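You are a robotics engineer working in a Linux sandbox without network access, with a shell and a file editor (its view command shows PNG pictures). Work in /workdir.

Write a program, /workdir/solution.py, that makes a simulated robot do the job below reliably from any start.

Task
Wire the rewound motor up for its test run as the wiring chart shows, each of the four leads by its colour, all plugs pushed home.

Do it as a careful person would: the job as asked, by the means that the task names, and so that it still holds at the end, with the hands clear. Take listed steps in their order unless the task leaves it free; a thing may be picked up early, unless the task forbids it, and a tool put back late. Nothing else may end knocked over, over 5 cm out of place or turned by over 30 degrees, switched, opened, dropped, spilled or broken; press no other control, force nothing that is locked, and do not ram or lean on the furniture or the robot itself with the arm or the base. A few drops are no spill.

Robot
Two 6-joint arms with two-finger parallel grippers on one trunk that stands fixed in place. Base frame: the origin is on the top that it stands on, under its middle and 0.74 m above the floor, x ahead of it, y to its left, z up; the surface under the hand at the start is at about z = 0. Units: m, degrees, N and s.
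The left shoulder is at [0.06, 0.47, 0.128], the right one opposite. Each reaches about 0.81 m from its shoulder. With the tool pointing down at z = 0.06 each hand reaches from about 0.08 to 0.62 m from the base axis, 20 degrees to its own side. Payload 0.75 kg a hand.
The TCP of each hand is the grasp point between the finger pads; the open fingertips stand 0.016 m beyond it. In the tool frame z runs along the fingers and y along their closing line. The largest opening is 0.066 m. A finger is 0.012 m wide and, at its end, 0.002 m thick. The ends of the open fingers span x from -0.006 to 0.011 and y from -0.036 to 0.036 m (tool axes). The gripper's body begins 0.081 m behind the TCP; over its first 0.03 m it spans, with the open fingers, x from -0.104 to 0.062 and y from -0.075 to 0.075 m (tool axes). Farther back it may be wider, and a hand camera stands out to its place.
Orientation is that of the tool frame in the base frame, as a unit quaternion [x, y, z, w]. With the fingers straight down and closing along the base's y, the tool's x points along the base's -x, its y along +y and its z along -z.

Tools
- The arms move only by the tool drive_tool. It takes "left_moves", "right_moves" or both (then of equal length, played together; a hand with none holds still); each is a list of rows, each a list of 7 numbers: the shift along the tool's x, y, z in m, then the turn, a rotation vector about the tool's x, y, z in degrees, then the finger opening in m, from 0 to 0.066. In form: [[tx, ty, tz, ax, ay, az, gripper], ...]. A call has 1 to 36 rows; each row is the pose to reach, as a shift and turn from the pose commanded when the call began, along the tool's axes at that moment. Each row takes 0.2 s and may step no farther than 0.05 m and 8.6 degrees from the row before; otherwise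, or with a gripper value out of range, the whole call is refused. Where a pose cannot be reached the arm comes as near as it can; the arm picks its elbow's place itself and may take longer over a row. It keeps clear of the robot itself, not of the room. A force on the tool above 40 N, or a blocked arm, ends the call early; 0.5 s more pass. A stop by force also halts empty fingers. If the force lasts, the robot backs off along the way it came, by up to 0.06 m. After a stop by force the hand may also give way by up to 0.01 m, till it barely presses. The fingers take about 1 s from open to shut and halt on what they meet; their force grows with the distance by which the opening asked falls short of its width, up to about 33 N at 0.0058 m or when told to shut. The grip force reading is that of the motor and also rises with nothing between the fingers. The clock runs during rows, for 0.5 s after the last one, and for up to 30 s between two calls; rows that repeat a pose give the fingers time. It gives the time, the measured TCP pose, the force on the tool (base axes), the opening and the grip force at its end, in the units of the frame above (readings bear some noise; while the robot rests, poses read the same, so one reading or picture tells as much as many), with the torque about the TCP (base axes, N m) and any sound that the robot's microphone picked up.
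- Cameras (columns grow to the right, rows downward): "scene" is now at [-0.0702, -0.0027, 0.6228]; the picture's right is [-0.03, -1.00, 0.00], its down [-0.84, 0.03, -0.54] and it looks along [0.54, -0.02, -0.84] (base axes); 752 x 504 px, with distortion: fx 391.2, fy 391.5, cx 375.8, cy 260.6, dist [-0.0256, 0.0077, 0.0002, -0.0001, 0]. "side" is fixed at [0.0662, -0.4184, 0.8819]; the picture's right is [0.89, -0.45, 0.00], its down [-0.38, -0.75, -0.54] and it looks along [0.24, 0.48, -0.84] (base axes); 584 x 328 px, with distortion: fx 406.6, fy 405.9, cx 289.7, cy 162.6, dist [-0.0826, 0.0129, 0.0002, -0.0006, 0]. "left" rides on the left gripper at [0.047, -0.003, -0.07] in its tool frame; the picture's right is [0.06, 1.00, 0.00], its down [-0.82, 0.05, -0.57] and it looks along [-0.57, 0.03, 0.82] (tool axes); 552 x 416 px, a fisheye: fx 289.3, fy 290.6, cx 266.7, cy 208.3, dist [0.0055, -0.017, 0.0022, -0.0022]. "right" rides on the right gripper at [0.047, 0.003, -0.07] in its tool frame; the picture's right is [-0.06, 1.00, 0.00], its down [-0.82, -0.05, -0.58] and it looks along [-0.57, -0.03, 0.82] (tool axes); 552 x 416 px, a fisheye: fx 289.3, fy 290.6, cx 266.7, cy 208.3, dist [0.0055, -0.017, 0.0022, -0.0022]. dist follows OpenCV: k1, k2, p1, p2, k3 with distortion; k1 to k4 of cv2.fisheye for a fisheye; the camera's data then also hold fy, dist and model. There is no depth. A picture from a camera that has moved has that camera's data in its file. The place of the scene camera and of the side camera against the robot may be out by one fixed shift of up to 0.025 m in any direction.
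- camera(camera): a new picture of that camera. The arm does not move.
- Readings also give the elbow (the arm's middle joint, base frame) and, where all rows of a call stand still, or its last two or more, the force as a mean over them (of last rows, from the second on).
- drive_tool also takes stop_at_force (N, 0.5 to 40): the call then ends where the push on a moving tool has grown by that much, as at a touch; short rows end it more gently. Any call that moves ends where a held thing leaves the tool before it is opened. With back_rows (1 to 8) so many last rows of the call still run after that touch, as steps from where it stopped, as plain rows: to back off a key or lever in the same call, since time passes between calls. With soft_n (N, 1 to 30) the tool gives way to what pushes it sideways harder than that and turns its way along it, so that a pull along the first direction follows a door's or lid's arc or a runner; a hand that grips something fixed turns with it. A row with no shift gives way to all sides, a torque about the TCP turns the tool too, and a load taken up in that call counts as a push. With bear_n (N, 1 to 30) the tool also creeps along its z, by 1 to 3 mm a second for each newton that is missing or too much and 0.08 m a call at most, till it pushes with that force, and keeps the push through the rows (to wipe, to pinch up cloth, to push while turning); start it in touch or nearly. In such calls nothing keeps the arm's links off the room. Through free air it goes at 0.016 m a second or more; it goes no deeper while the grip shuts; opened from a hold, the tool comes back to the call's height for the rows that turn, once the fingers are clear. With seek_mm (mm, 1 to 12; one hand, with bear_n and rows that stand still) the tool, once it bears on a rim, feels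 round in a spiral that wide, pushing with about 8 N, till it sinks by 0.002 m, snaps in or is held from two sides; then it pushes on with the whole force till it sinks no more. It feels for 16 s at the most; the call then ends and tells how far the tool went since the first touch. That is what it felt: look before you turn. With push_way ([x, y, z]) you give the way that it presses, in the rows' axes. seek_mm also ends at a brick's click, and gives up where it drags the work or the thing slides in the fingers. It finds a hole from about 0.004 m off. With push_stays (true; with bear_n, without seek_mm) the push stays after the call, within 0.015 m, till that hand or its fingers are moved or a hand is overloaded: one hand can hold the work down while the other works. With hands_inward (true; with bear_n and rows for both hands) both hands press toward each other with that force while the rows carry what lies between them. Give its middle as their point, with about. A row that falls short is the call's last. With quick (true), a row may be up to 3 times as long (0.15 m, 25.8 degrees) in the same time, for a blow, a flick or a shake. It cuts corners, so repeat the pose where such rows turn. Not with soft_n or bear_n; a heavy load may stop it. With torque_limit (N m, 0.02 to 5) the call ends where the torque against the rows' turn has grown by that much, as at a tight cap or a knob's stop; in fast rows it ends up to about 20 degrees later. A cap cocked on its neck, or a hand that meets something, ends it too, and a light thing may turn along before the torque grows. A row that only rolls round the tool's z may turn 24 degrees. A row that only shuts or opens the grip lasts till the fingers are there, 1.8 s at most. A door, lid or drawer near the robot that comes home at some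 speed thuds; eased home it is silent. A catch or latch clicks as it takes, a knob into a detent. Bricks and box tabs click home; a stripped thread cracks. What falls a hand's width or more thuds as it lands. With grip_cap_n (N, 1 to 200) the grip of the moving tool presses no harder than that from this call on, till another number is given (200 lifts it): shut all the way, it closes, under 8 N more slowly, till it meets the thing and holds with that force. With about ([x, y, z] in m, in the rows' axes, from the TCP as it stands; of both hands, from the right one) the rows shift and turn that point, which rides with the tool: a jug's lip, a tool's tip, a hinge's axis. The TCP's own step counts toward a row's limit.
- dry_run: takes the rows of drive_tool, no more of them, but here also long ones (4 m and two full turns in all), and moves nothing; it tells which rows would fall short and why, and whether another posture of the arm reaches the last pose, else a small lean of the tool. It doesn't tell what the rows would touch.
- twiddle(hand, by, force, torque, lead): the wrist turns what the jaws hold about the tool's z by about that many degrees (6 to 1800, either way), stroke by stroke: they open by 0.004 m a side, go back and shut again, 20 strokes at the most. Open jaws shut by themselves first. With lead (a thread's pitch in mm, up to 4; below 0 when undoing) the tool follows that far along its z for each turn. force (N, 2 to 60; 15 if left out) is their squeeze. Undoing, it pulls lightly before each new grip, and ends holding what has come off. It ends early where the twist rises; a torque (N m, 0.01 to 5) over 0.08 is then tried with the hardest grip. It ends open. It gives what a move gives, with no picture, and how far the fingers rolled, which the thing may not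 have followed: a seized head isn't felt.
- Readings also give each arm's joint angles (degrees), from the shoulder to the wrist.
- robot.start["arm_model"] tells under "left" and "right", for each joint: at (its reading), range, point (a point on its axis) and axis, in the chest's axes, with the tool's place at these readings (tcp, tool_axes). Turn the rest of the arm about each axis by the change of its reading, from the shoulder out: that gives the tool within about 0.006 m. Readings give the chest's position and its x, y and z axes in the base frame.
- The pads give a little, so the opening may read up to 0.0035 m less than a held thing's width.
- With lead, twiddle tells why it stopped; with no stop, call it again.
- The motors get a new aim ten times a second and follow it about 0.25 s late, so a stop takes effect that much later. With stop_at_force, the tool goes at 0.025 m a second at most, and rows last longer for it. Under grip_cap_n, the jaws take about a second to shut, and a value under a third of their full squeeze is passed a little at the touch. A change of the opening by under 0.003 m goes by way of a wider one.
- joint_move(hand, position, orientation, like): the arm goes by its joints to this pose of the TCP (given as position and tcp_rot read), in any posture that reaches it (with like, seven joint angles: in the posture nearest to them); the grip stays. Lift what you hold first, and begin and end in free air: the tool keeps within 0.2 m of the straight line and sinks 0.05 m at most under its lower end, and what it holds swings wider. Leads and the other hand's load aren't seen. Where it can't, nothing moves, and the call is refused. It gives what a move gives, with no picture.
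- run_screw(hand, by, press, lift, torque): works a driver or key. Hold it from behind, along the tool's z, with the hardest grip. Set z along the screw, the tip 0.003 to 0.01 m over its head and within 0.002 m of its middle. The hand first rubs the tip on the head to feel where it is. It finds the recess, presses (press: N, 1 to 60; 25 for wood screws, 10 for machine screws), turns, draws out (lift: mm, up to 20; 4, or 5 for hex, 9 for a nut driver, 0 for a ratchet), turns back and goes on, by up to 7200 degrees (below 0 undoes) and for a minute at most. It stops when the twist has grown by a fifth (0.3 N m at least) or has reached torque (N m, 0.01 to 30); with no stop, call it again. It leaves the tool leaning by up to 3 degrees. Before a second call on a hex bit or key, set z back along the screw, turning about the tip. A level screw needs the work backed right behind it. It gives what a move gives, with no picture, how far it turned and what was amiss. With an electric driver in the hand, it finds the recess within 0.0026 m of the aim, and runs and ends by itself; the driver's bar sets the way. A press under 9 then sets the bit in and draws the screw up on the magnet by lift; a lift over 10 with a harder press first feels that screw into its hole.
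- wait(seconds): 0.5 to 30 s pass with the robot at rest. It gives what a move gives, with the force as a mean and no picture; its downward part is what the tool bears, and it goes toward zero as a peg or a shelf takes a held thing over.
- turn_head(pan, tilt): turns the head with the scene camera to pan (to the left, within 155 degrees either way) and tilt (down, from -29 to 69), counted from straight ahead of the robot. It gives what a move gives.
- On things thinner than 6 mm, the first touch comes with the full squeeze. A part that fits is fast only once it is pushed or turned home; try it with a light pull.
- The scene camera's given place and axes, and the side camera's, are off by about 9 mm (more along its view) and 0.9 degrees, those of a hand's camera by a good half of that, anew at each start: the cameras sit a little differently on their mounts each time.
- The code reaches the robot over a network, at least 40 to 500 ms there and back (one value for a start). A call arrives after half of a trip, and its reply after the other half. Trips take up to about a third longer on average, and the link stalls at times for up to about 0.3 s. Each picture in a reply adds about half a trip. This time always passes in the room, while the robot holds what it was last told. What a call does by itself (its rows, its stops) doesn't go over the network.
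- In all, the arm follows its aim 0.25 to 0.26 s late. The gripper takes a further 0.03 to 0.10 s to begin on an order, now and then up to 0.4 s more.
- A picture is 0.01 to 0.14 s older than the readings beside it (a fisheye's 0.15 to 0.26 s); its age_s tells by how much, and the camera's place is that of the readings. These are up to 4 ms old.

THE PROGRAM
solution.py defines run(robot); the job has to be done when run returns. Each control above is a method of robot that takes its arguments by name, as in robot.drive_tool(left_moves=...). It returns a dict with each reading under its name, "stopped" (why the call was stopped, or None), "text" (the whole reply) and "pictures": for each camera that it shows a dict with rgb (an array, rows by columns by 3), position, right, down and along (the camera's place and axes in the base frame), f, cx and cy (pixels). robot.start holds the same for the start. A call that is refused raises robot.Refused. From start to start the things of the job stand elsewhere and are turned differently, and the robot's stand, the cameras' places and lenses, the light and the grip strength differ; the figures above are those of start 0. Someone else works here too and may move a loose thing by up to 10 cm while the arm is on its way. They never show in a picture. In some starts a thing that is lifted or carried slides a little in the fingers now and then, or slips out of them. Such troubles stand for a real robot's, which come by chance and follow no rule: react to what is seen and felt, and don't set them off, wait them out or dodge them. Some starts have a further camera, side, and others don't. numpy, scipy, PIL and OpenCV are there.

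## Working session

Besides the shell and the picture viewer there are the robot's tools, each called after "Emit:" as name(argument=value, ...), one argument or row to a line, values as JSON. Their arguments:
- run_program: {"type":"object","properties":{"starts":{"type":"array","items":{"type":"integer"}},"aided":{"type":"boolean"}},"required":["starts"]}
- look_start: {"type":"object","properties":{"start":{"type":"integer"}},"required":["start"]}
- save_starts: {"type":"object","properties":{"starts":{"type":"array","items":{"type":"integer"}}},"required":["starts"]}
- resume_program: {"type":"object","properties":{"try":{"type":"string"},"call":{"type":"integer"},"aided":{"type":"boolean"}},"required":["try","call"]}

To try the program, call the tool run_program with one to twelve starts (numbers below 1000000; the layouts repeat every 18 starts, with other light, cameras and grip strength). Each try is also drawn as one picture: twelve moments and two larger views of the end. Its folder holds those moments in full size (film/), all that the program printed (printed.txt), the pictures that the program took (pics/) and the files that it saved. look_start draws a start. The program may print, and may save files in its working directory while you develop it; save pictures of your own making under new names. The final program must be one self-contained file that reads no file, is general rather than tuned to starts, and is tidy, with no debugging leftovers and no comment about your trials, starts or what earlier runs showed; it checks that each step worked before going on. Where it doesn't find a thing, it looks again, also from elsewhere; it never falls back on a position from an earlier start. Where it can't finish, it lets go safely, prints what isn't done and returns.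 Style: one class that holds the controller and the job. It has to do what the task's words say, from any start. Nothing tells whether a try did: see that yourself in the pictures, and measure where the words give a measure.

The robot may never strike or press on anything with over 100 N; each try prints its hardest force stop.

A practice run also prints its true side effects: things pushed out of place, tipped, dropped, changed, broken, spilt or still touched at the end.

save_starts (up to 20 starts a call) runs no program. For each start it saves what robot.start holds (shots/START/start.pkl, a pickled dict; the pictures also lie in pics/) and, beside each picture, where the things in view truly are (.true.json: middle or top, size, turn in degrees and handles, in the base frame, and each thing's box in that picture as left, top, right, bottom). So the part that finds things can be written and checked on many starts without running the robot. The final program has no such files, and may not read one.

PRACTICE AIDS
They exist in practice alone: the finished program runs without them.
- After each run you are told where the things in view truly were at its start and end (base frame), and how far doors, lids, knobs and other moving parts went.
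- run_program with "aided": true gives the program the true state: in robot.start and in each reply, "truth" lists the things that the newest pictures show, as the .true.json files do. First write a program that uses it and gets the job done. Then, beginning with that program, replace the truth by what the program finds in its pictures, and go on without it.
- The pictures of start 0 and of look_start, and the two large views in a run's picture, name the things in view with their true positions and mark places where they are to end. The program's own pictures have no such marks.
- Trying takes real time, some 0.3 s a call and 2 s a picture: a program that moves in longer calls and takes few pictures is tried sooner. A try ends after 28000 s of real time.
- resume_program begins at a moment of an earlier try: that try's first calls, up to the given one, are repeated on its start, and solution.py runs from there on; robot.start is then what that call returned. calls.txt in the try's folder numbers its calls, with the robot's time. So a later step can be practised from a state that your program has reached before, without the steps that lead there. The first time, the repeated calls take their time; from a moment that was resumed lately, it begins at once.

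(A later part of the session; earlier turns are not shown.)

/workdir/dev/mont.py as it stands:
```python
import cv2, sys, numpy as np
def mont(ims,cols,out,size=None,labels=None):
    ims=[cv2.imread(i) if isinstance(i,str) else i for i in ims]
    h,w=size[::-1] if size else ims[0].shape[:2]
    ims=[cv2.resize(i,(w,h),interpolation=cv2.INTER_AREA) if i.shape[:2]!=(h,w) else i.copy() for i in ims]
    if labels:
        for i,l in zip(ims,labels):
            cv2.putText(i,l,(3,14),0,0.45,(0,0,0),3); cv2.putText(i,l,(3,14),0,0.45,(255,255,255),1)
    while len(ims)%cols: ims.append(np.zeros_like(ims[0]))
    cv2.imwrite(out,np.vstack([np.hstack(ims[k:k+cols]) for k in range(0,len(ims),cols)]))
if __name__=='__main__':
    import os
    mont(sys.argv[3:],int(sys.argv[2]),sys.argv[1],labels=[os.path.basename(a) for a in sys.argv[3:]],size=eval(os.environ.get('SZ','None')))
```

View /workdir/v/a.png

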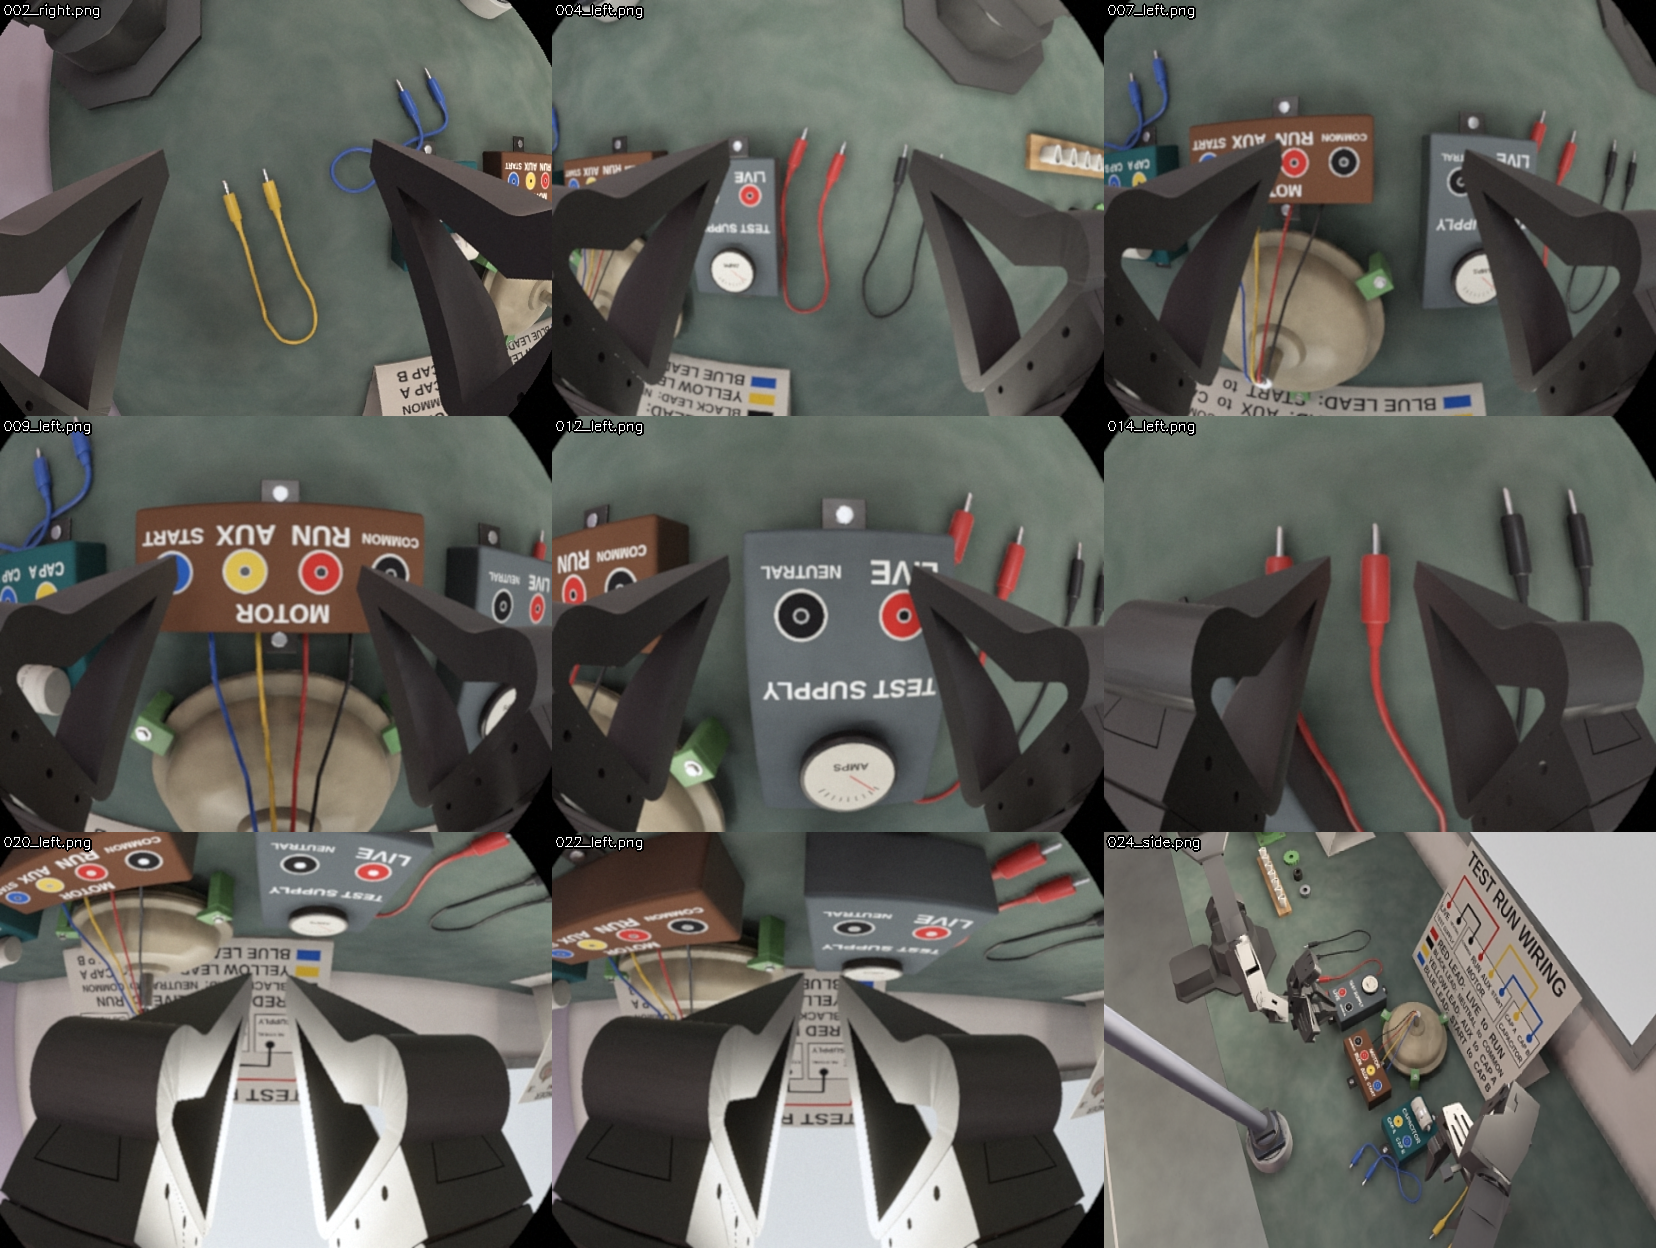

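```bash
cd /workdir; cat > dev/kin.py <<'E'
import numpy as np
from scipy.spatial.transform import Rotation as Rot
JOINTS=[0,1,3,4,5,6]
def rot(v):
    v=np.asarray(v,float); a=np.sqrt(v@v)
    if a<1e-12: return np.eye(3)
    x,y,z=v/a; K=np.array([[0,-z,y],[z,0,-x],[-y,x,0]])
    return np.eye(3)+np.sin(a)*K+(1-np.cos(a))*K@K
def rotvec(R): return Rot.from_matrix(R).as_rotvec()
def frame(R,p):
    T=np.eye(4); T[:3,:3]=R; T[:3,3]=p; return T
def inv(T): return frame(T[:3,:3].T,-T[:3,:3].T@T[:3,3])
def orient(yaw,lean):
    return rot([0,0,np.radians(yaw)])@rot([0,-np.radians(lean),0])@np.diag([-1.,1,-1])
class Kin:
    def __init__(s,start,h):
        m=start['arm_model'][h]; s.h=h
        c=np.array([0,0,0.128])
        s.q0=np.radians(m['at'])[JOINTS]; s.lim=np.radians(m['range'])[JOINTS]
        s.pt=np.array(m['point'])[JOINTS]+c; s.ax=np.array(m['axis'])[JOINTS]; s.ax/=np.linalg.norm(s.ax,axis=1)[:,None]
        s.T0=frame(Rot.from_matrix(np.array(m['tool_axes']).T).as_matrix(),np.array(m['tcp'])+c)
    def fk(s,q,jac=False):
        T=np.eye(4); P=[];A=[]
        for p,a,d in zip(s.pt,s.ax,q-s.q0):
            P.append(T[:3,:3]@p+T[:3,3]);A.append(T[:3,:3]@a)
            R=rot(a*d); T=T@frame(R,p-R@p)
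        T=T@s.T0
        if not jac: return T
        P=np.array(P);A=np.array(A); s.P=P; s.A=A
        return T,np.vstack([np.cross(A,T[:3,3]-P).T,A.T])
    def ik(s,T,q):
        q=q.copy()
        for i in range(40):
            F,J=s.fk(q,True); e=np.r_[T[:3,3]-F[:3,3],rotvec(T[:3,:3]@F[:3,:3].T)]
            if np.abs(e).max()<1e-6: break
            d=np.linalg.solve(J.T@J+1e-6*np.eye(6),J.T@e); q+=d*min(1,0.3/np.abs(d).max())
        return q
    def read(s,r):
        h=s.h
        q=np.radians(r[h+'_joint angles'])[JOINTS]; T=frame(Rot.from_quat(r[h+'_tcp_rot']).as_matrix(),r[h+'_position'])
        F,J=s.fk(q,True); e=np.r_[T[:3,3]-F[:3,3],rotvec(T[:3,:3]@F[:3,:3].T)]
        W=np.array([1/1e-4]*3+[1/7e-4]*3)
        d=np.linalg.lstsq(np.vstack([J*W[:,None],np.eye(6)/6e-4]),np.r_[e*W,np.zeros(6)],rcond=None)[0]
        return q+d,T,e,d
E
cat > dev/t1.py <<'E'
import pickle,sys; sys.path.insert(0,'dev')
from kin import *
np.set_printoptions(precision=2,suppress=True,linewidth=200)
st=pickle.load(open('shots/0/start.pkl','rb')); log=pickle.load(open('runs/003_start0/log.pkl','rb'))
k=Kin(st,'left')
for l in log[:30]:
    if l[0]=='drive' and l[1]=='left':
        q,T,e,d=k.read(l[3]); print(e[:3]*1e3,np.degrees(e[3:]),np.degrees(d))
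    if l[0]=='pic' and l[1]=='left':
        p=l[2]['pictures']['left']; C=frame(np.array([p['right'],p['down'],p['along']]).T,p['position']); M=inv(T)@C; print('   cam',M[:3,3]*1e3,np.degrees(rotvec(M[:3,:3])),p['age_s'])
for i in range(18):
    st=pickle.load(open(f'shots/{i}/start.pkl','rb'))
    for h in ('left','right'):
        p=st['pictures'][h]; T=Kin(st,h).T0; C=frame(np.array([p['right'],p['down'],p['along']]).T,p['position']); M=inv(T)@C
        print(i,h,M[:3,3]*1e3,np.degrees(rotvec(M[:3,:3])),p['f'],p['fy'],p['cx'],p['cy'],p['dist']*100)
E
python3 dev/t1.py
```

```text
[-0.23  0.17  0.2 ] [ 0.13  0.01 -0.14] [ 0.04 -0.02  0.   -0.05  0.06 -0.02]
   cam [ 47.08  -2.28 -70.03] [-28.07 -26.55  83.59] 0.224
[-0.31 -0.23  0.26] [-0.05  0.02 -0.02] [ 0.03 -0.02 -0.01  0.03  0.    0.  ]
   cam [ 47.34  -2.4  -70.35] [-28.18 -26.49  83.7 ] 0.237
[ 0.09  0.14 -0.  ] [0.03 0.05 0.07] [-0.02 -0.    0.01  0.01  0.01  0.02]
   cam [ 47.39  -2.44 -70.22] [-28.17 -26.54  83.65] 0.238
[ 0.01 -0.01  0.14] [ 0.05 -0.1  -0.03] [ 0.02 -0.02 -0.01 -0.04 -0.    0.01]
   cam [ 47.41  -2.31 -70.2 ] [-28.08 -26.47  83.64] 0.22
[ 0.18  0.23 -0.05] [ 0.05 -0.05 -0.03] [-0.02  0.   -0.   -0.05 -0.01 -0.  ]
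   cam [ 47.54  -2.52 -70.13] [-28.15 -26.45  83.6 ] 0.221
[-0.32 -0.09 -0.01] [-0.    0.06 -0.07] [ 0.04 -0.    0.02  0.01  0.02 -0.02]
[ 0.14 -0.29  0.43] [ 0.   -0.01  0.01] [-0.01 -0.02 -0.05 -0.02  0.01 -0.02]
   cam [ 47.22  -2.18 -70.21] [-28.16 -26.56  83.6 ] 0.226
[-0.28 -0.14  0.24] [ 0.07  0.01 -0.1 ] [ 0.05 -0.02  0.   -0.01  0.01 -0.04]
   cam [ 47.18  -2.3  -69.98] [-28.22 -26.55  83.58] 0.213
[-0.38 -0.43 -0.08] [-0.09  0.08 -0.13] [ 0.05 -0.   -0.02  0.01 -0.06  0.  ]
[-0.1  -0.1   0.33] [-0.03  0.02  0.04] [ 0.01 -0.03 -0.02  0.01  0.02  0.  ]
[ 0.16 -0.07  0.1 ] [0.   0.09 0.04] [-0.03 -0.01 -0.02  0.02 -0.01 -0.01]
[0.08 0.23 0.06] [0.01 0.04 0.1 ] [-0.02 -0.01  0.01  0.03  0.02  0.01]
[ 0.11 -0.24  0.25] [-0.04  0.03 -0.  ] [-0.01 -0.02 -0.03 -0.01 -0.01 -0.01]
[ 0.15 -0.19  0.32] [-0.    0.04  0.03] [-0.02 -0.02 -0.04  0.    0.   -0.02]
[ 0.05 -0.07  0.  ] [-0.04  0.05  0.03] [-0.01 -0.   -0.01  0.02 -0.02  0.01]
[ 0.22 -0.03  0.13] [-0.02  0.    0.01] [-0.03 -0.01 -0.01 -0.01 -0.   -0.  ]
[-0.13 -0.36  0.03] [-0.02  0.   -0.09] [ 0.03  0.   -0.02 -0.02 -0.03 -0.01]
0 left [ 47.01  -2.27 -70.18] [-28.17 -26.53  83.67] 289.3 290.6 266.7 208.3 [ 0.55 -1.7   0.22 -0.22]
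0 right [ 47.56   2.86 -70.26] [-26.95 -28.57  90.24] 289.3 290.6 266.7 208.3 [ 0.55 -1.7   0.22 -0.22]
1 left [ 47.59  -2.25 -70.29] [-28.05 -26.55  83.7 ] 289.3 290.6 266.7 208.3 [ 0.55 -1.7   0.22 -0.22]
1 right [ 47.71   2.86 -70.37] [-26.85 -28.64  90.29] 289.3 290.6 266.7 208.3 [ 0.55 -1.7   0.22 -0.22]
2 left [ 47.64  -3.28 -70.53] [-28.   -26.51  83.66] 289.3 290.6 266.7 208.3 [ 0.55 -1.7   0.22 -0.22]
2 right [ 47.01   2.56 -70.29] [-26.79 -28.59  90.24] 289.3 290.6 266.7 208.3 [ 0.55 -1.7   0.22 -0.22]
3 left [ 47.59  -3.73 -70.26] [-27.99 -26.49  83.69] 289.3 290.6 266.7 208.3 [ 0.55 -1.7   0.22 -0.22]
3 right [ 47.28   2.47 -70.34] [-26.78 -28.56  90.27] 289.3 290.6 266.7 208.3 [ 0.55 -1.7   0.22 -0.22]
4 left [ 47.45  -2.37 -70.16] [-28.04 -26.48  83.64] 289.3 290.6 266.7 208.3 [ 0.55 -1.7   0.22 -0.22]
4 right [ 47.4    3.16 -70.44] [-26.82 -28.54  90.24] 289.3 290.6 266.7 208.3 [ 0.55 -1.7   0.22 -0.22]
5 left [ 47.29  -3.56 -70.37] [-28.11 -26.43  83.56] 289.3 290.6 266.7 208.3 [ 0.55 -1.7   0.22 -0.22]
5 right [ 47.08   2.68 -70.28] [-26.92 -28.53  90.16] 289.3 290.6 266.7 208.3 [ 0.55 -1.7   0.22 -0.22]
6 left [ 46.89  -2.41 -70.7 ] [-28.08 -26.45  83.63] 289.3 290.6 266.7 208.3 [ 0.55 -1.7   0.22 -0.22]
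6 right [ 47.46   3.27 -70.57] [-26.87 -28.53  90.2 ] 289.3 290.6 266.7 208.3 [ 0.55 -1.7   0.22 -0.22]
7 left [ 46.82  -3.26 -70.25] [-28.13 -26.42  83.57] 289.3 290.6 266.7 208.3 [ 0.55 -1.7   0.22 -0.22]
7 right [ 46.89   3.   -70.43] [-26.96 -28.51  90.16] 289.3 290.6 266.7 208.3 [ 0.55 -1.7   0.22 -0.22]
8 left [ 46.73  -2.36 -70.48] [-28.07 -26.45  83.57] 289.3 290.6 266.7 208.3 [ 0.55 -1.7   0.22 -0.22]
8 right [ 47.48   3.16 -70.34] [-26.86 -28.54  90.16] 289.3 290.6 266.7 208.3 [ 0.55 -1.7   0.22 -0.22]
9 left [ 46.75  -2.7  -70.22] [-28.08 -26.46  83.62] 289.3 290.6 266.7 208.3 [ 0.55 -1.7   0.22 -0.22]
9 right [ 47.18   3.06 -70.55] [-26.88 -28.55  90.2 ] 289.3 290.6 266.7 208.3 [ 0.55 -1.7   0.22 -0.22]
10 left [ 47.18  -3.4  -70.18] [-28.18 -26.51  83.65] 289.3 290.6 266.7 208.3 [ 0.55 -1.7   0.22 -0.22]
10 right [ 47.18   2.56 -70.14] [-26.95 -28.6   90.19] 289.3 290.6 266.7 208.3 [ 0.55 -1.7   0.22 -0.22]
11 left [ 47.4   -2.33 -70.19] [-28.04 -26.52  83.7 ] 289.3 290.6 266.7 208.3 [ 0.55 -1.7   0.22 -0.22]
11 right [ 47.65   2.87 -70.22] [-26.86 -28.61  90.27] 289.3 290.6 266.7 208.3 [ 0.55 -1.7   0.22 -0.22]
12 left [ 47.48  -3.5  -70.35] [-28.08 -26.36  83.6 ] 289.3 290.6 266.7 208.3 [ 0.55 -1.7   0.22 -0.22]
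12 right [ 47.24   2.49 -70.4 ] [-26.86 -28.45  90.16] 289.3 290.6 266.7 208.3 [ 0.55 -1.7   0.22 -0.22]
13 left [ 47.73  -3.56 -70.37] [-28.13 -26.44  83.69] 289.3 290.6 266.7 208.3 [ 0.55 -1.7   0.22 -0.22]
13 right [ 47.07   2.34 -70.51] [-26.92 -28.52  90.27] 289.3 290.6 266.7 208.3 [ 0.55 -1.7   0.22 -0.22]
14 left [ 47.    -2.41 -70.39] [-27.99 -26.45  83.59] 289.3 290.6 266.7 208.3 [ 0.55 -1.7   0.22 -0.22]
14 right [ 47.37   2.81 -70.31] [-26.79 -28.53  90.15] 289.3 290.6 266.7 208.3 [ 0.55 -1.7   0.22 -0.22]
15 left [ 48.84  -2.79 -69.02] [-28.07 -26.54  83.68] 289.3 290.6 266.7 208.3 [ 0.55 -1.7   0.22 -0.22]
15 right [ 47.54   2.76 -70.49] [-26.83 -28.61  90.27] 289.3 290.6 266.7 208.3 [ 0.55 -1.7   0.22 -0.22]
16 left [ 46.85  -3.54 -70.44] [-28.   -26.39  83.6 ] 289.3 290.6 266.7 208.3 [ 0.55 -1.7   0.22 -0.22]
16 right [ 46.86   2.6  -70.62] [-26.77 -28.49  90.18] 289.3 290.6 266.7 208.3 [ 0.55 -1.7   0.22 -0.22]
17 left [ 47.38  -2.2  -70.29] [-28.07 -26.37  83.69] 289.3 290.6 266.7 208.3 [ 0.55 -1.7   0.22 -0.22]
17 right [ 47.51   2.6  -70.35] [-26.86 -28.43  90.25] 289.3 290.6 266.7 208.3 [ 0.55 -1.7   0.22 -0.22]
```

```bash
cd /workdir; cat > dev/rig.py <<'E'
import numpy as np, pickle, time
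from kin import *
np.set_printoptions(precision=2,suppress=True,linewidth=200)
class Rig:
    def __init__(s,robot):
        s.robot=robot; s.r=robot.start; s.log=[('start',robot.start)]
        s.k={h:Kin(robot.start,h) for h in ('left','right')}
        s.cmd={h:s.T(h) for h in s.k}; s.g={h:0.066 for h in s.k}
    def q(s,h): return s.k[h].read(s.r)[0]
    def T(s,h): return s.k[h].fk(s.q(h))
    def play(s,paths,**kw):
        n=max(len(p) for p in paths.values()); a={}
        for h,p in paths.items():
            p=list(p)+[p[-1]]*(n-len(p)); I=inv(s.cmd[h])
            a[h+'_moves']=[[*map(float,(I@T)[:3,3]),*map(float,np.degrees(rotvec((I@T)[:3,:3]))),s.g[h]] for T in p]
            s.cmd[h]=p[-1]
        s.r=s.robot.drive_tool(**a,**kw)
        s.log.append(('drive',dict(s.cmd),{a:b for a,b in s.r.items() if a!='pictures'},paths))
        if s.r['stopped']:
            print('STOPPED',s.r['stopped'])
            for h in paths: s.cmd[h]=s.T(h)
        return s.r
    def line(s,h,T,step=0.04,hold=1):
        A=s.cmd[h]; d=T[:3,3]-A[:3,3]; w=rotvec(T[:3,:3]@A[:3,:3].T)
        n=int(max(1,np.ceil(np.linalg.norm(d)/step),np.ceil(np.degrees(np.linalg.norm(w))/8)))
        return [frame(rot(w*i/n)@A[:3,:3],A[:3,3]+d*i/n) for i in range(1,n+1)]+[T]*hold
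    def go(s,step=0.04,hold=1,**t): return s.play({h:s.line(h,T,step,hold) for h,T in t.items()})
    def snap(s,c):
        r=s.robot.camera(camera=c); s.log.append(('pic',c,r,{a:b for a,b in s.r.items() if a!='pictures'})); return r
    def save(s): pickle.dump(s.log,open('log.pkl','wb'))
E
cat > solution.py <<'E'
import sys; sys.path.insert(0,'/workdir/dev')
from rig import *
def run(robot):
    t=time.time(); g=Rig(robot)
    def F(sg,x,y,z,yaw,lean): return frame(orient(sg*yaw,lean),[x,sg*y,z])
    for v in [(0.27,0.28,0.22,0,-15),(0.30,0.16,0.24,0,-10),(0.17,0.16,0.22,-20,10),(0.16,0.30,0.16,-30,10),(0.30,0.36,0.12,-60,0),(0.30,0.25,0.10,20,-30),(0.31,0.16,0.12,0,-15)]:
        g.go(left=F(1,*v),right=F(-1,*v)); g.snap('left'); g.snap('right')
    g.go(left=F(1,0.25,0.3,0.2,0,0),right=F(-1,0.25,0.3,0.2,0,0))
    for h,sg in (('left',1),('right',-1)):
        for v in [(0.31,0.04,0.16,0,-10),(0.29,0.0,0.11,0,-10),(0.22,0.05,0.13,-30,15),(0.18,0.08,0.11,0,35),(0.21,0.02,0.08,-10,55),(0.21,0.15,0.08,0,55),(0.22,0.2,0.09,-35,45)]:
            g.go(**{h:F(sg,*v)}); g.snap(h)
        g.go(**{h:F(sg,0.2,0.15,0.12,0,52)})
    rng=np.random.default_rng(1)
    q0={h:g.k[h].ik(g.cmd[h],g.q(h)) for h in g.k}
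    for i in range(24):
        d=np.radians(rng.uniform(-1.5,1.5,6))
        g.go(hold=2,**{h:g.k[h].fk(q0[h]+d) for h in g.k})
        if i<6: g.snap('left')
    g.save(); print('real',time.time()-t,time.time())
E
```

```text
(no output)
```

Emit:
run_program(
  starts=[5,12,16],
  aided=true,
)

```text
start 5: the program ran to its end; ended at 75 s after 82 calls; force stops 0; side effects: none; picture: runs/004_start5/film.png
truly, at the start (base frame, m): red test lead middle [0.281, 0.315, 0.003]; red test plug middle [0.173, 0.325, 0.006], turned -84.0 degrees; red test plug middle [0.177, 0.283, 0.006], turned -84.0 degrees; black test lead middle [0.327, 0.423, 0.003]; black test plug middle [0.218, 0.424, 0.006], turned -80.0 degrees; black test plug middle [0.226, 0.383, 0.006], turned -80.0 degrees; yellow test lead middle [0.402, -0.435, 0.003]; yellow test plug middle [0.328, -0.356, 0.006], turned -126.0 degrees; yellow test plug middle [0.303, -0.389, 0.006], turned -126.0 degrees; blue test lead middle [0.334, -0.204, 0.003]; blue test plug middle [0.224, -0.198, 0.006], turned -74.0 degrees; blue test plug middle [0.236, -0.238, 0.006], turned -74.0 degrees; wiring chart middle [0.614, -0.029, 0.133], turned -90.0 degrees
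truly, at the end (base frame, m): red test lead middle [0.281, 0.315, 0.003]; red test plug middle [0.173, 0.325, 0.006], turned -84.0 degrees; red test plug middle [0.177, 0.283, 0.006], turned -84.0 degrees; black test lead middle [0.327, 0.423, 0.003]; black test plug middle [0.218, 0.424, 0.006], turned -80.0 degrees; black test plug middle [0.226, 0.383, 0.006], turned -80.0 degrees; yellow test lead middle [0.402, -0.435, 0.003]; yellow test plug middle [0.328, -0.356, 0.006], turned -126.0 degrees; yellow test plug middle [0.303, -0.389, 0.006], turned -126.0 degrees; blue test lead middle [0.334, -0.204, 0.003]; blue test plug middle [0.224, -0.198, 0.006], turned -74.0 degrees; blue test plug middle [0.236, -0.238, 0.006], turned -74.0 degrees; wiring chart middle [0.614, -0.029, 0.133], turned -90.0 degrees; slot insulator middle [0.231, 0.556, 0.028], turned 0.0 degrees
STOPPED stopped in row 4 (right hand): the arm was blocked (upper arm on something outside); the commanded pose is now the measured one
real 135.5589952468872 1797985486.8138068

start 12: the program ran to its end; ended at 79 s after 82 calls; force stops 0; side effects: none; picture: runs/004_start12/film.png
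truly, at the start (base frame, m): red test lead middle [0.348, 0.335, 0.003]; red test plug middle [0.24, 0.308, 0.006], turned -54.0 degrees; red test plug middle [0.265, 0.274, 0.006], turned -54.0 degrees; black test lead middle [0.409, 0.401, 0.003]; black test plug middle [0.302, 0.415, 0.006], turned -86.0 degrees; black test plug middle [0.305, 0.373, 0.006], turned -86.0 degrees; yellow test lead middle [0.273, -0.313, 0.003]; yellow test plug middle [0.17, -0.281, 0.006], turned -96.0 degrees; yellow test plug middle [0.165, -0.322, 0.006], turned -96.0 degrees; blue test lead middle [0.384, -0.271, 0.003]; blue test plug middle [0.288, -0.221, 0.006], turned -106.0 degrees; blue test plug middle [0.276, -0.261, 0.006], turned -106.0 degrees; wiring chart middle [0.604, -0.042, 0.133], turned -92.0 degrees
truly, at the end (base frame, m): red test lead middle [0.348, 0.335, 0.003]; red test plug middle [0.24, 0.308, 0.006], turned -54.0 degrees; red test plug middle [0.265, 0.274, 0.006], turned -54.0 degrees; black test lead middle [0.409, 0.401, 0.003]; black test plug middle [0.302, 0.415, 0.006], turned -86.0 degrees; black test plug middle [0.305, 0.373, 0.006], turned -86.0 degrees; yellow test lead middle [0.273, -0.313, 0.003]; yellow test plug middle [0.17, -0.281, 0.006], turned -96.0 degrees; yellow test plug middle [0.165, -0.322, 0.006], turned -96.0 degrees; blue test lead middle [0.384, -0.271, 0.003]; blue test plug middle [0.288, -0.221, 0.006], turned -106.0 degrees; blue test plug middle [0.276, -0.261, 0.006], turned -106.0 degrees; wiring chart middle [0.604, -0.042, 0.133], turned -92.0 degrees; slot insulator middle [0.231, 0.556, 0.028], turned 0.0 degrees
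STOPPED stopped in row 4 (right hand): the arm was blocked (upper arm on something outside); the commanded pose is now the measured one
real 134.27181887626648 1797985491.0535197

start 16: the program ran to its end; ended at 85 s after 82 calls; force stops 0; side effects: none; picture: runs/004_start16/film.png
truly, at the start (base frame, m): red test lead middle [0.239, 0.313, 0.003]; red test plug middle [0.139, 0.269, 0.006], turned -55.0 degrees; red test plug middle [0.163, 0.235, 0.006], turned -55.0 degrees; black test lead middle [0.311, 0.425, 0.003]; black test plug middle [0.202, 0.425, 0.006], turned -79.0 degrees; black test plug middle [0.21, 0.384, 0.006], turned -79.0 degrees; yellow test lead middle [0.385, -0.289, 0.003]; yellow test plug middle [0.276, -0.293, 0.006], turned -77.0 degrees; yellow test plug middle [0.286, -0.334, 0.006], turned -77.0 degrees; blue test lead middle [0.187, -0.241, 0.003]; blue test plug middle [0.112, -0.164, 0.006], turned -125.0 degrees; blue test plug middle [0.088, -0.198, 0.006], turned -125.0 degrees; wiring chart middle [0.561, -0.003, 0.133], turned -91.0 degrees
truly, at the end (base frame, m): red test lead middle [0.239, 0.313, 0.003]; red test plug middle [0.139, 0.269, 0.006], turned -55.0 degrees; red test plug middle [0.163, 0.235, 0.006], turned -55.0 degrees; black test lead middle [0.311, 0.425, 0.003]; black test plug middle [0.202, 0.425, 0.006], turned -79.0 degrees; black test plug middle [0.21, 0.384, 0.006], turned -79.0 degrees; yellow test lead middle [0.385, -0.289, 0.003]; yellow test plug middle [0.276, -0.293, 0.006], turned -77.0 degrees; yellow test plug middle [0.286, -0.334, 0.006], turned -77.0 degrees; blue test lead middle [0.187, -0.241, 0.003]; blue test plug middle [0.112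, -0.164, 0.006], turned -125.0 degrees; blue test plug middle [0.088, -0.198, 0.006], turned -125.0 degrees; wiring chart middle [0.561, -0.003, 0.133], turned -91.0 degrees; slot insulator middle [0.181, 0.556, 0.028], turned 0.0 degrees
STOPPED stopped in row 4 (right hand): the arm was blocked (upper arm on something outside); the commanded pose is now the measured one
real 143.48805737495422 1797985498.7759995
```

```bash
ls /workdir/runs
```

```text
002_start16
003_start0
004_start12
004_start16
004_start5
```

```bash
cd /workdir; cat > dev/t2.py <<'E'
import pickle,sys; sys.path.insert(0,'dev')
from kin import *
import cv2
np.set_printoptions(precision=2,suppress=True,linewidth=200)
img=np.full((6*170,6*220,3),255,np.uint8); row=0
for n in (5,12,16):
    log=pickle.load(open(f'runs/004_start{n}/log.pkl','rb')); st=log[0][1]
    D=[l for l in log if l[0]=='drive']
    for i,l in enumerate(D):
        if l[2]['stopped']: print(i,l[2]['right_elbow'],l[2]['right_joint angles'],l[2]['right_position'],l[2]['right_force'], 'prev',D[i-1][2]['right_elbow'])
    for h in ('left','right'):
        k=Kin(st,h); Q=[];C=[]
        for l in D[-25:]:
            q=k.read(l[2])[0]; Q.append(q); C.append(k.ik(l[1][h],q))
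        Q=np.degrees(Q);C=np.degrees(C); e=(C-Q)[1:]; d=np.diff(Q,axis=0)
        for j in range(6):
            o=(j*220+110,row*170+85); cv2.line(img,(o[0]-100,o[1]),(o[0]+100,o[1]),(200,200,200)); cv2.line(img,(o[0],o[1]-60),(o[0],o[1]+60),(200,200,200))
            for a,b in zip(d[:,j],e[:,j]): cv2.circle(img,(int(o[0]+a*40),int(o[1]-b*60)),2,(0,0,200),-1)
        row+=1
cv2.imwrite('v/a.png',img)
E
python3 dev/t2.py; SZ="(368,277)" python3 dev/mont.py v/b.png 5 $(ls runs/004_start12/pics/*.png | grep -v 000_ | head -30)
```

```text
3 [0.0431, -0.523, 0.429] [72.1, -21.7, 0.0, 121.8, -7.6, 75.5, 47.9] [0.163, -0.2348, 0.1791] [-0.6, -1.7, -2.2] prev [0.0631, -0.458, 0.4339]
3 [0.0428, -0.5221, 0.429] [72.2, -21.5, 0.0, 120.9, -7.8, 75.3, 48.3] [0.1647, -0.2303, 0.1828] [0.2, -2.0, -2.8] prev [0.0629, -0.4569, 0.434]
3 [0.043, -0.5231, 0.4292] [72.0, -21.7, 0.0, 121.9, -7.9, 74.6, 48.0] [0.1651, -0.2326, 0.1786] [0.2, -2.8, -2.3] prev [0.063, -0.457, 0.434]
```

View /workdir/v/a.png

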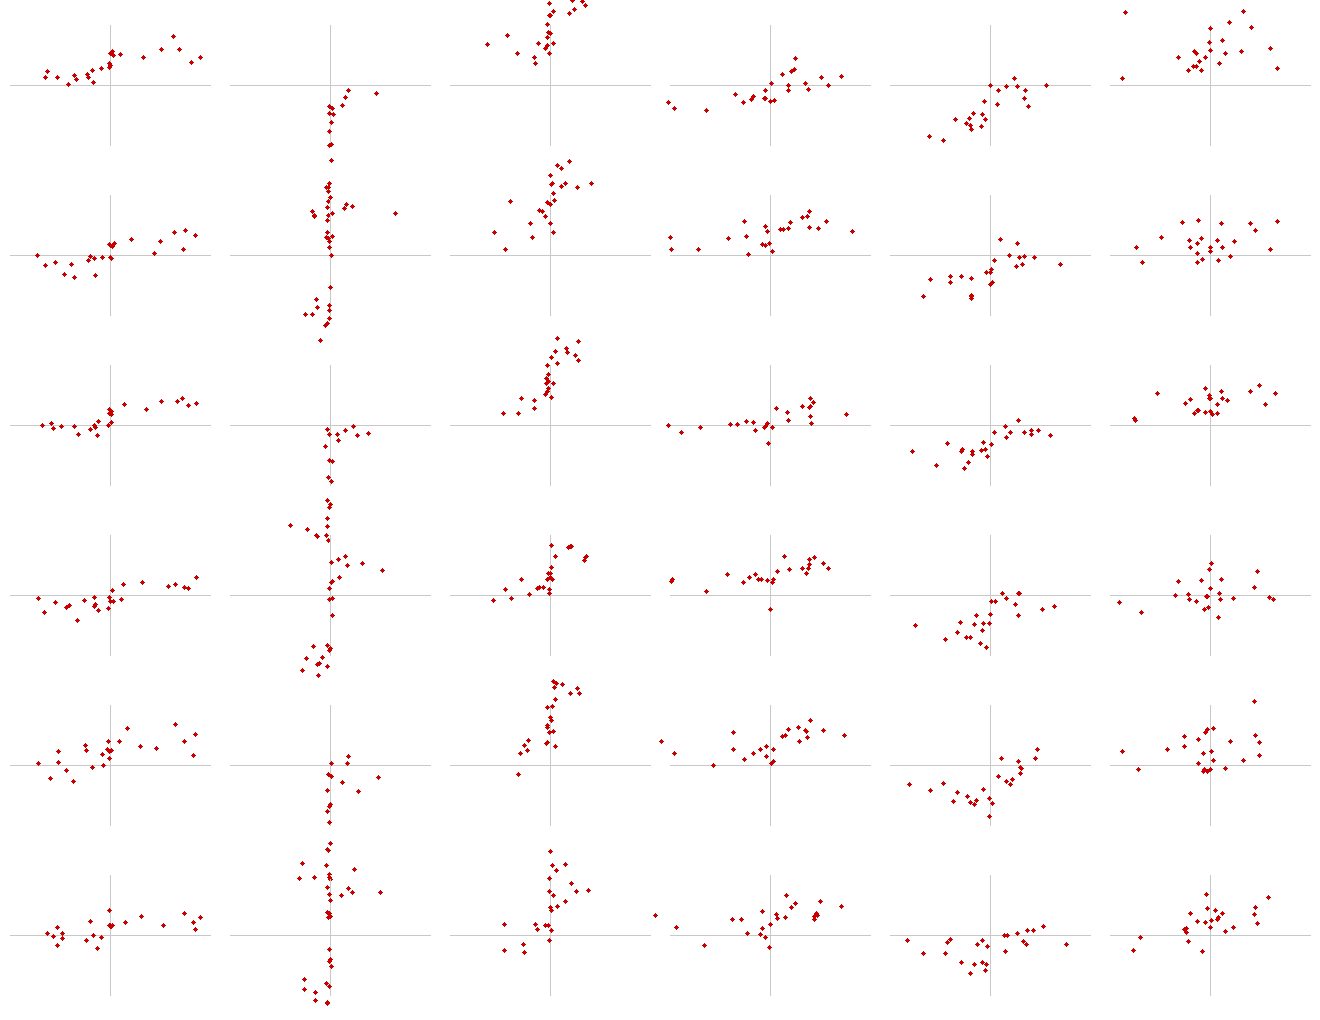

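View /workdir/v/b.png

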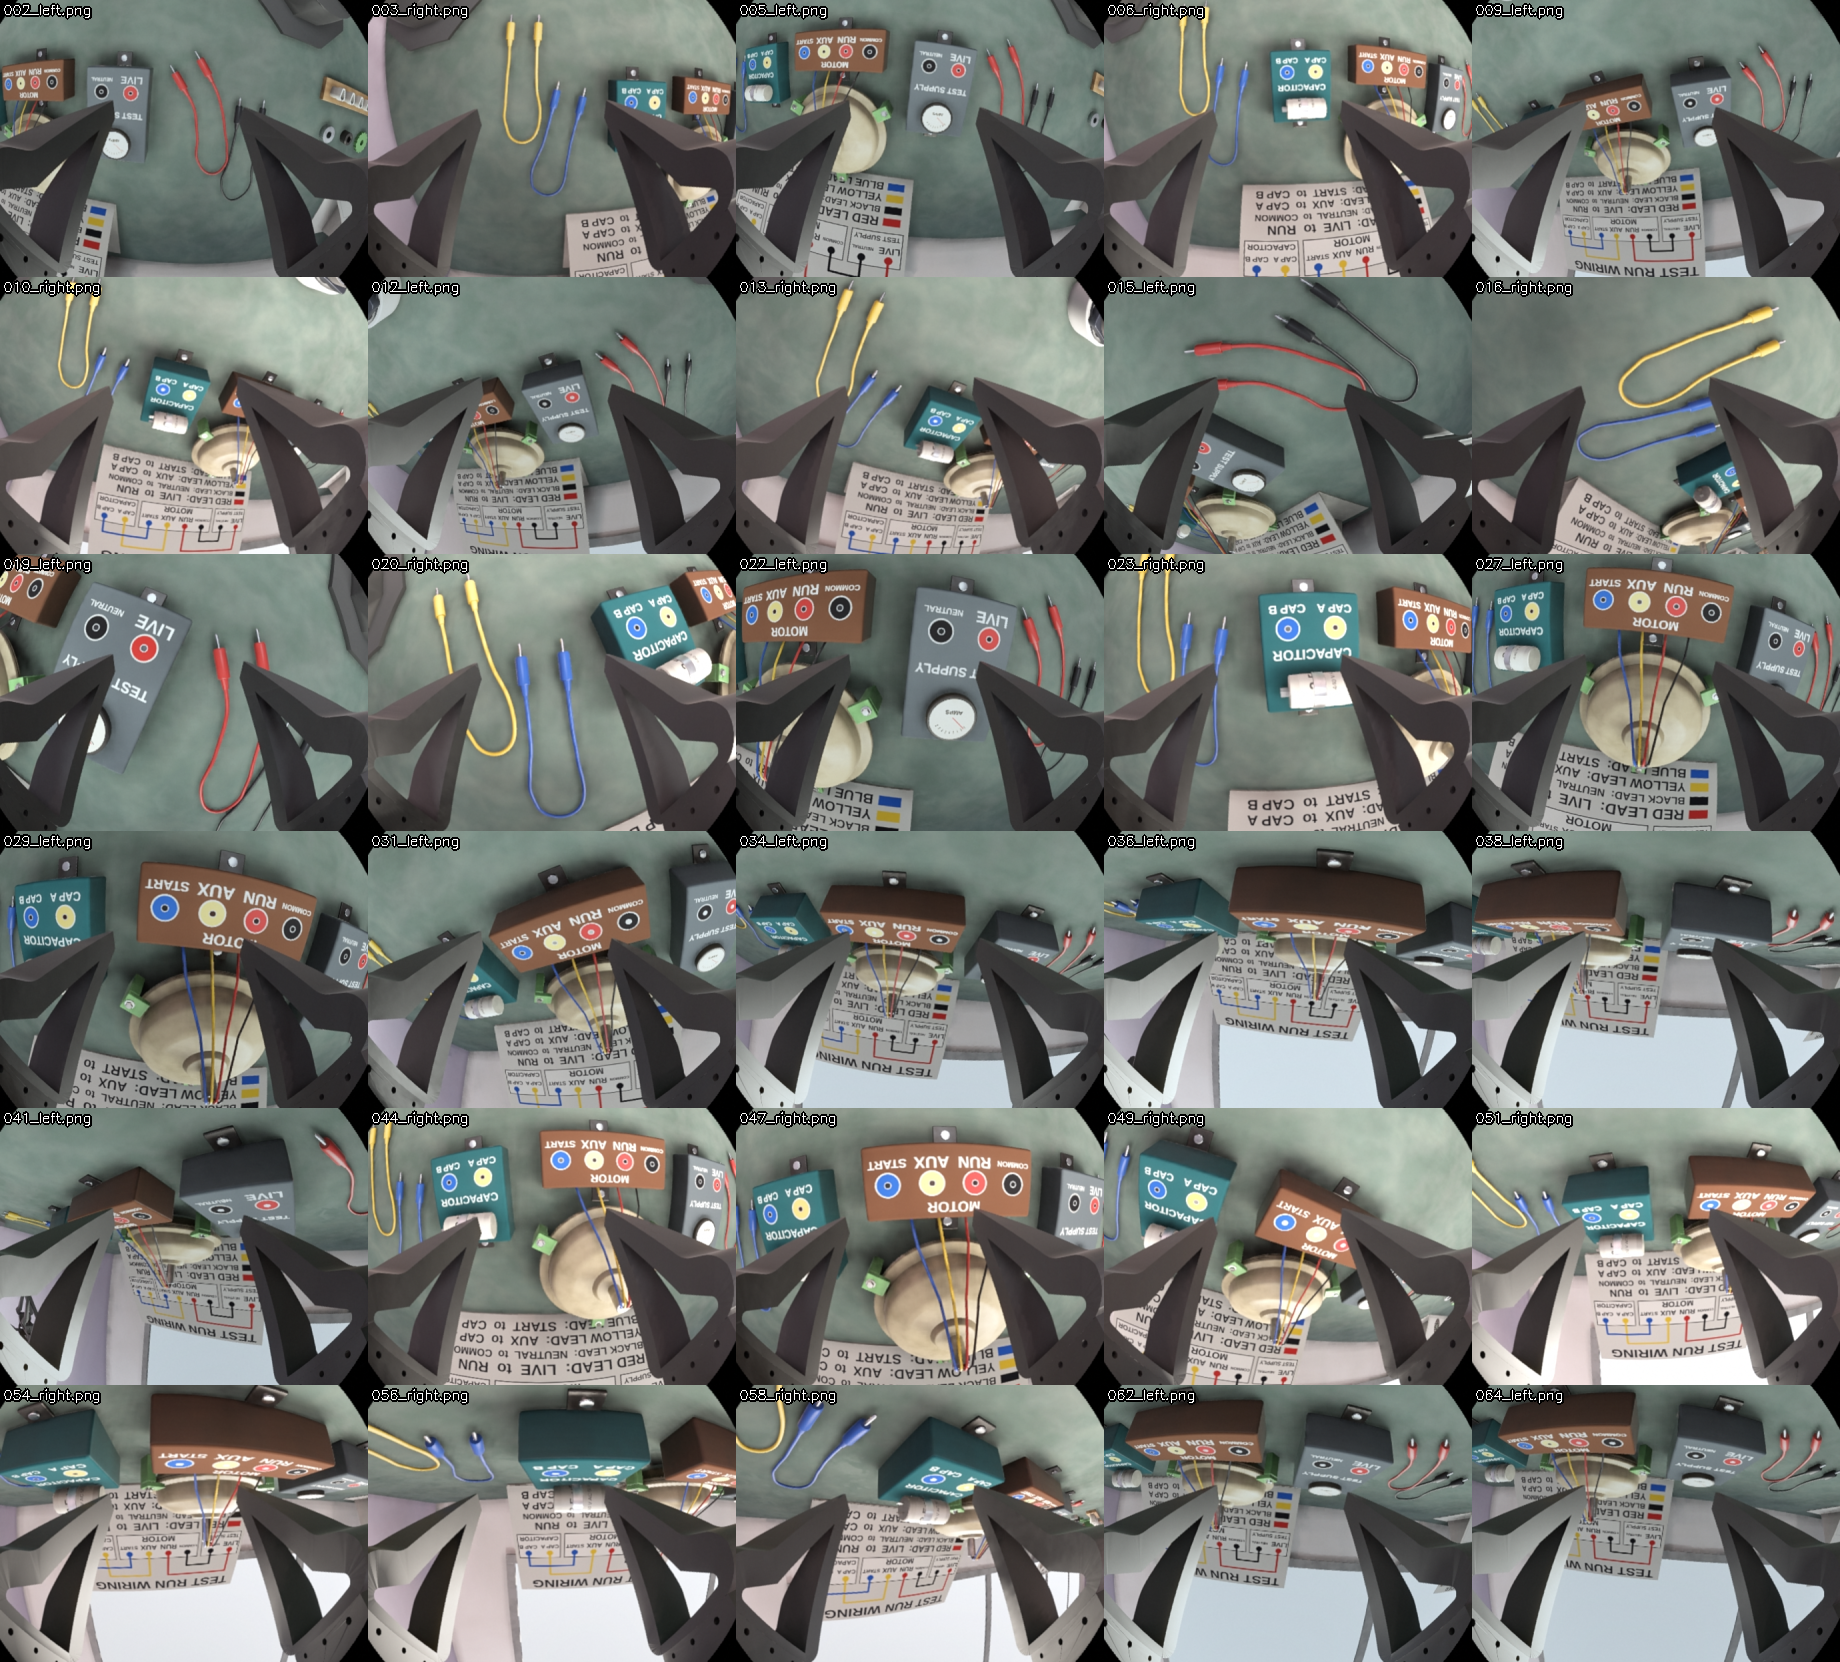

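```bash
cd /workdir; python3 - <<'E'
import cv2,sys; sys.path.insert(0,'dev')
from mont import mont
def c(f,x,y,w=110): 
    return cv2.resize(cv2.imread(f)[max(0,y-w//2):max(0,y-w//2)+w,x-w//2:x+w//2],(440,440),interpolation=cv2.INTER_CUBIC)
a='runs/003_start0/pics/';b='runs/004_start12/pics/'
mont([c(a+'014_left.png',270,175,150),c(a+'009_left.png',283,150,150),c(a+'014_left.png',215,170),c(b+'047_right.png',300,110,150),c(b+'020_right.png',240,130,120),c(b+'020_right.png',390,165)],3,'v/a.png')
E
```

```text
(no output)
```

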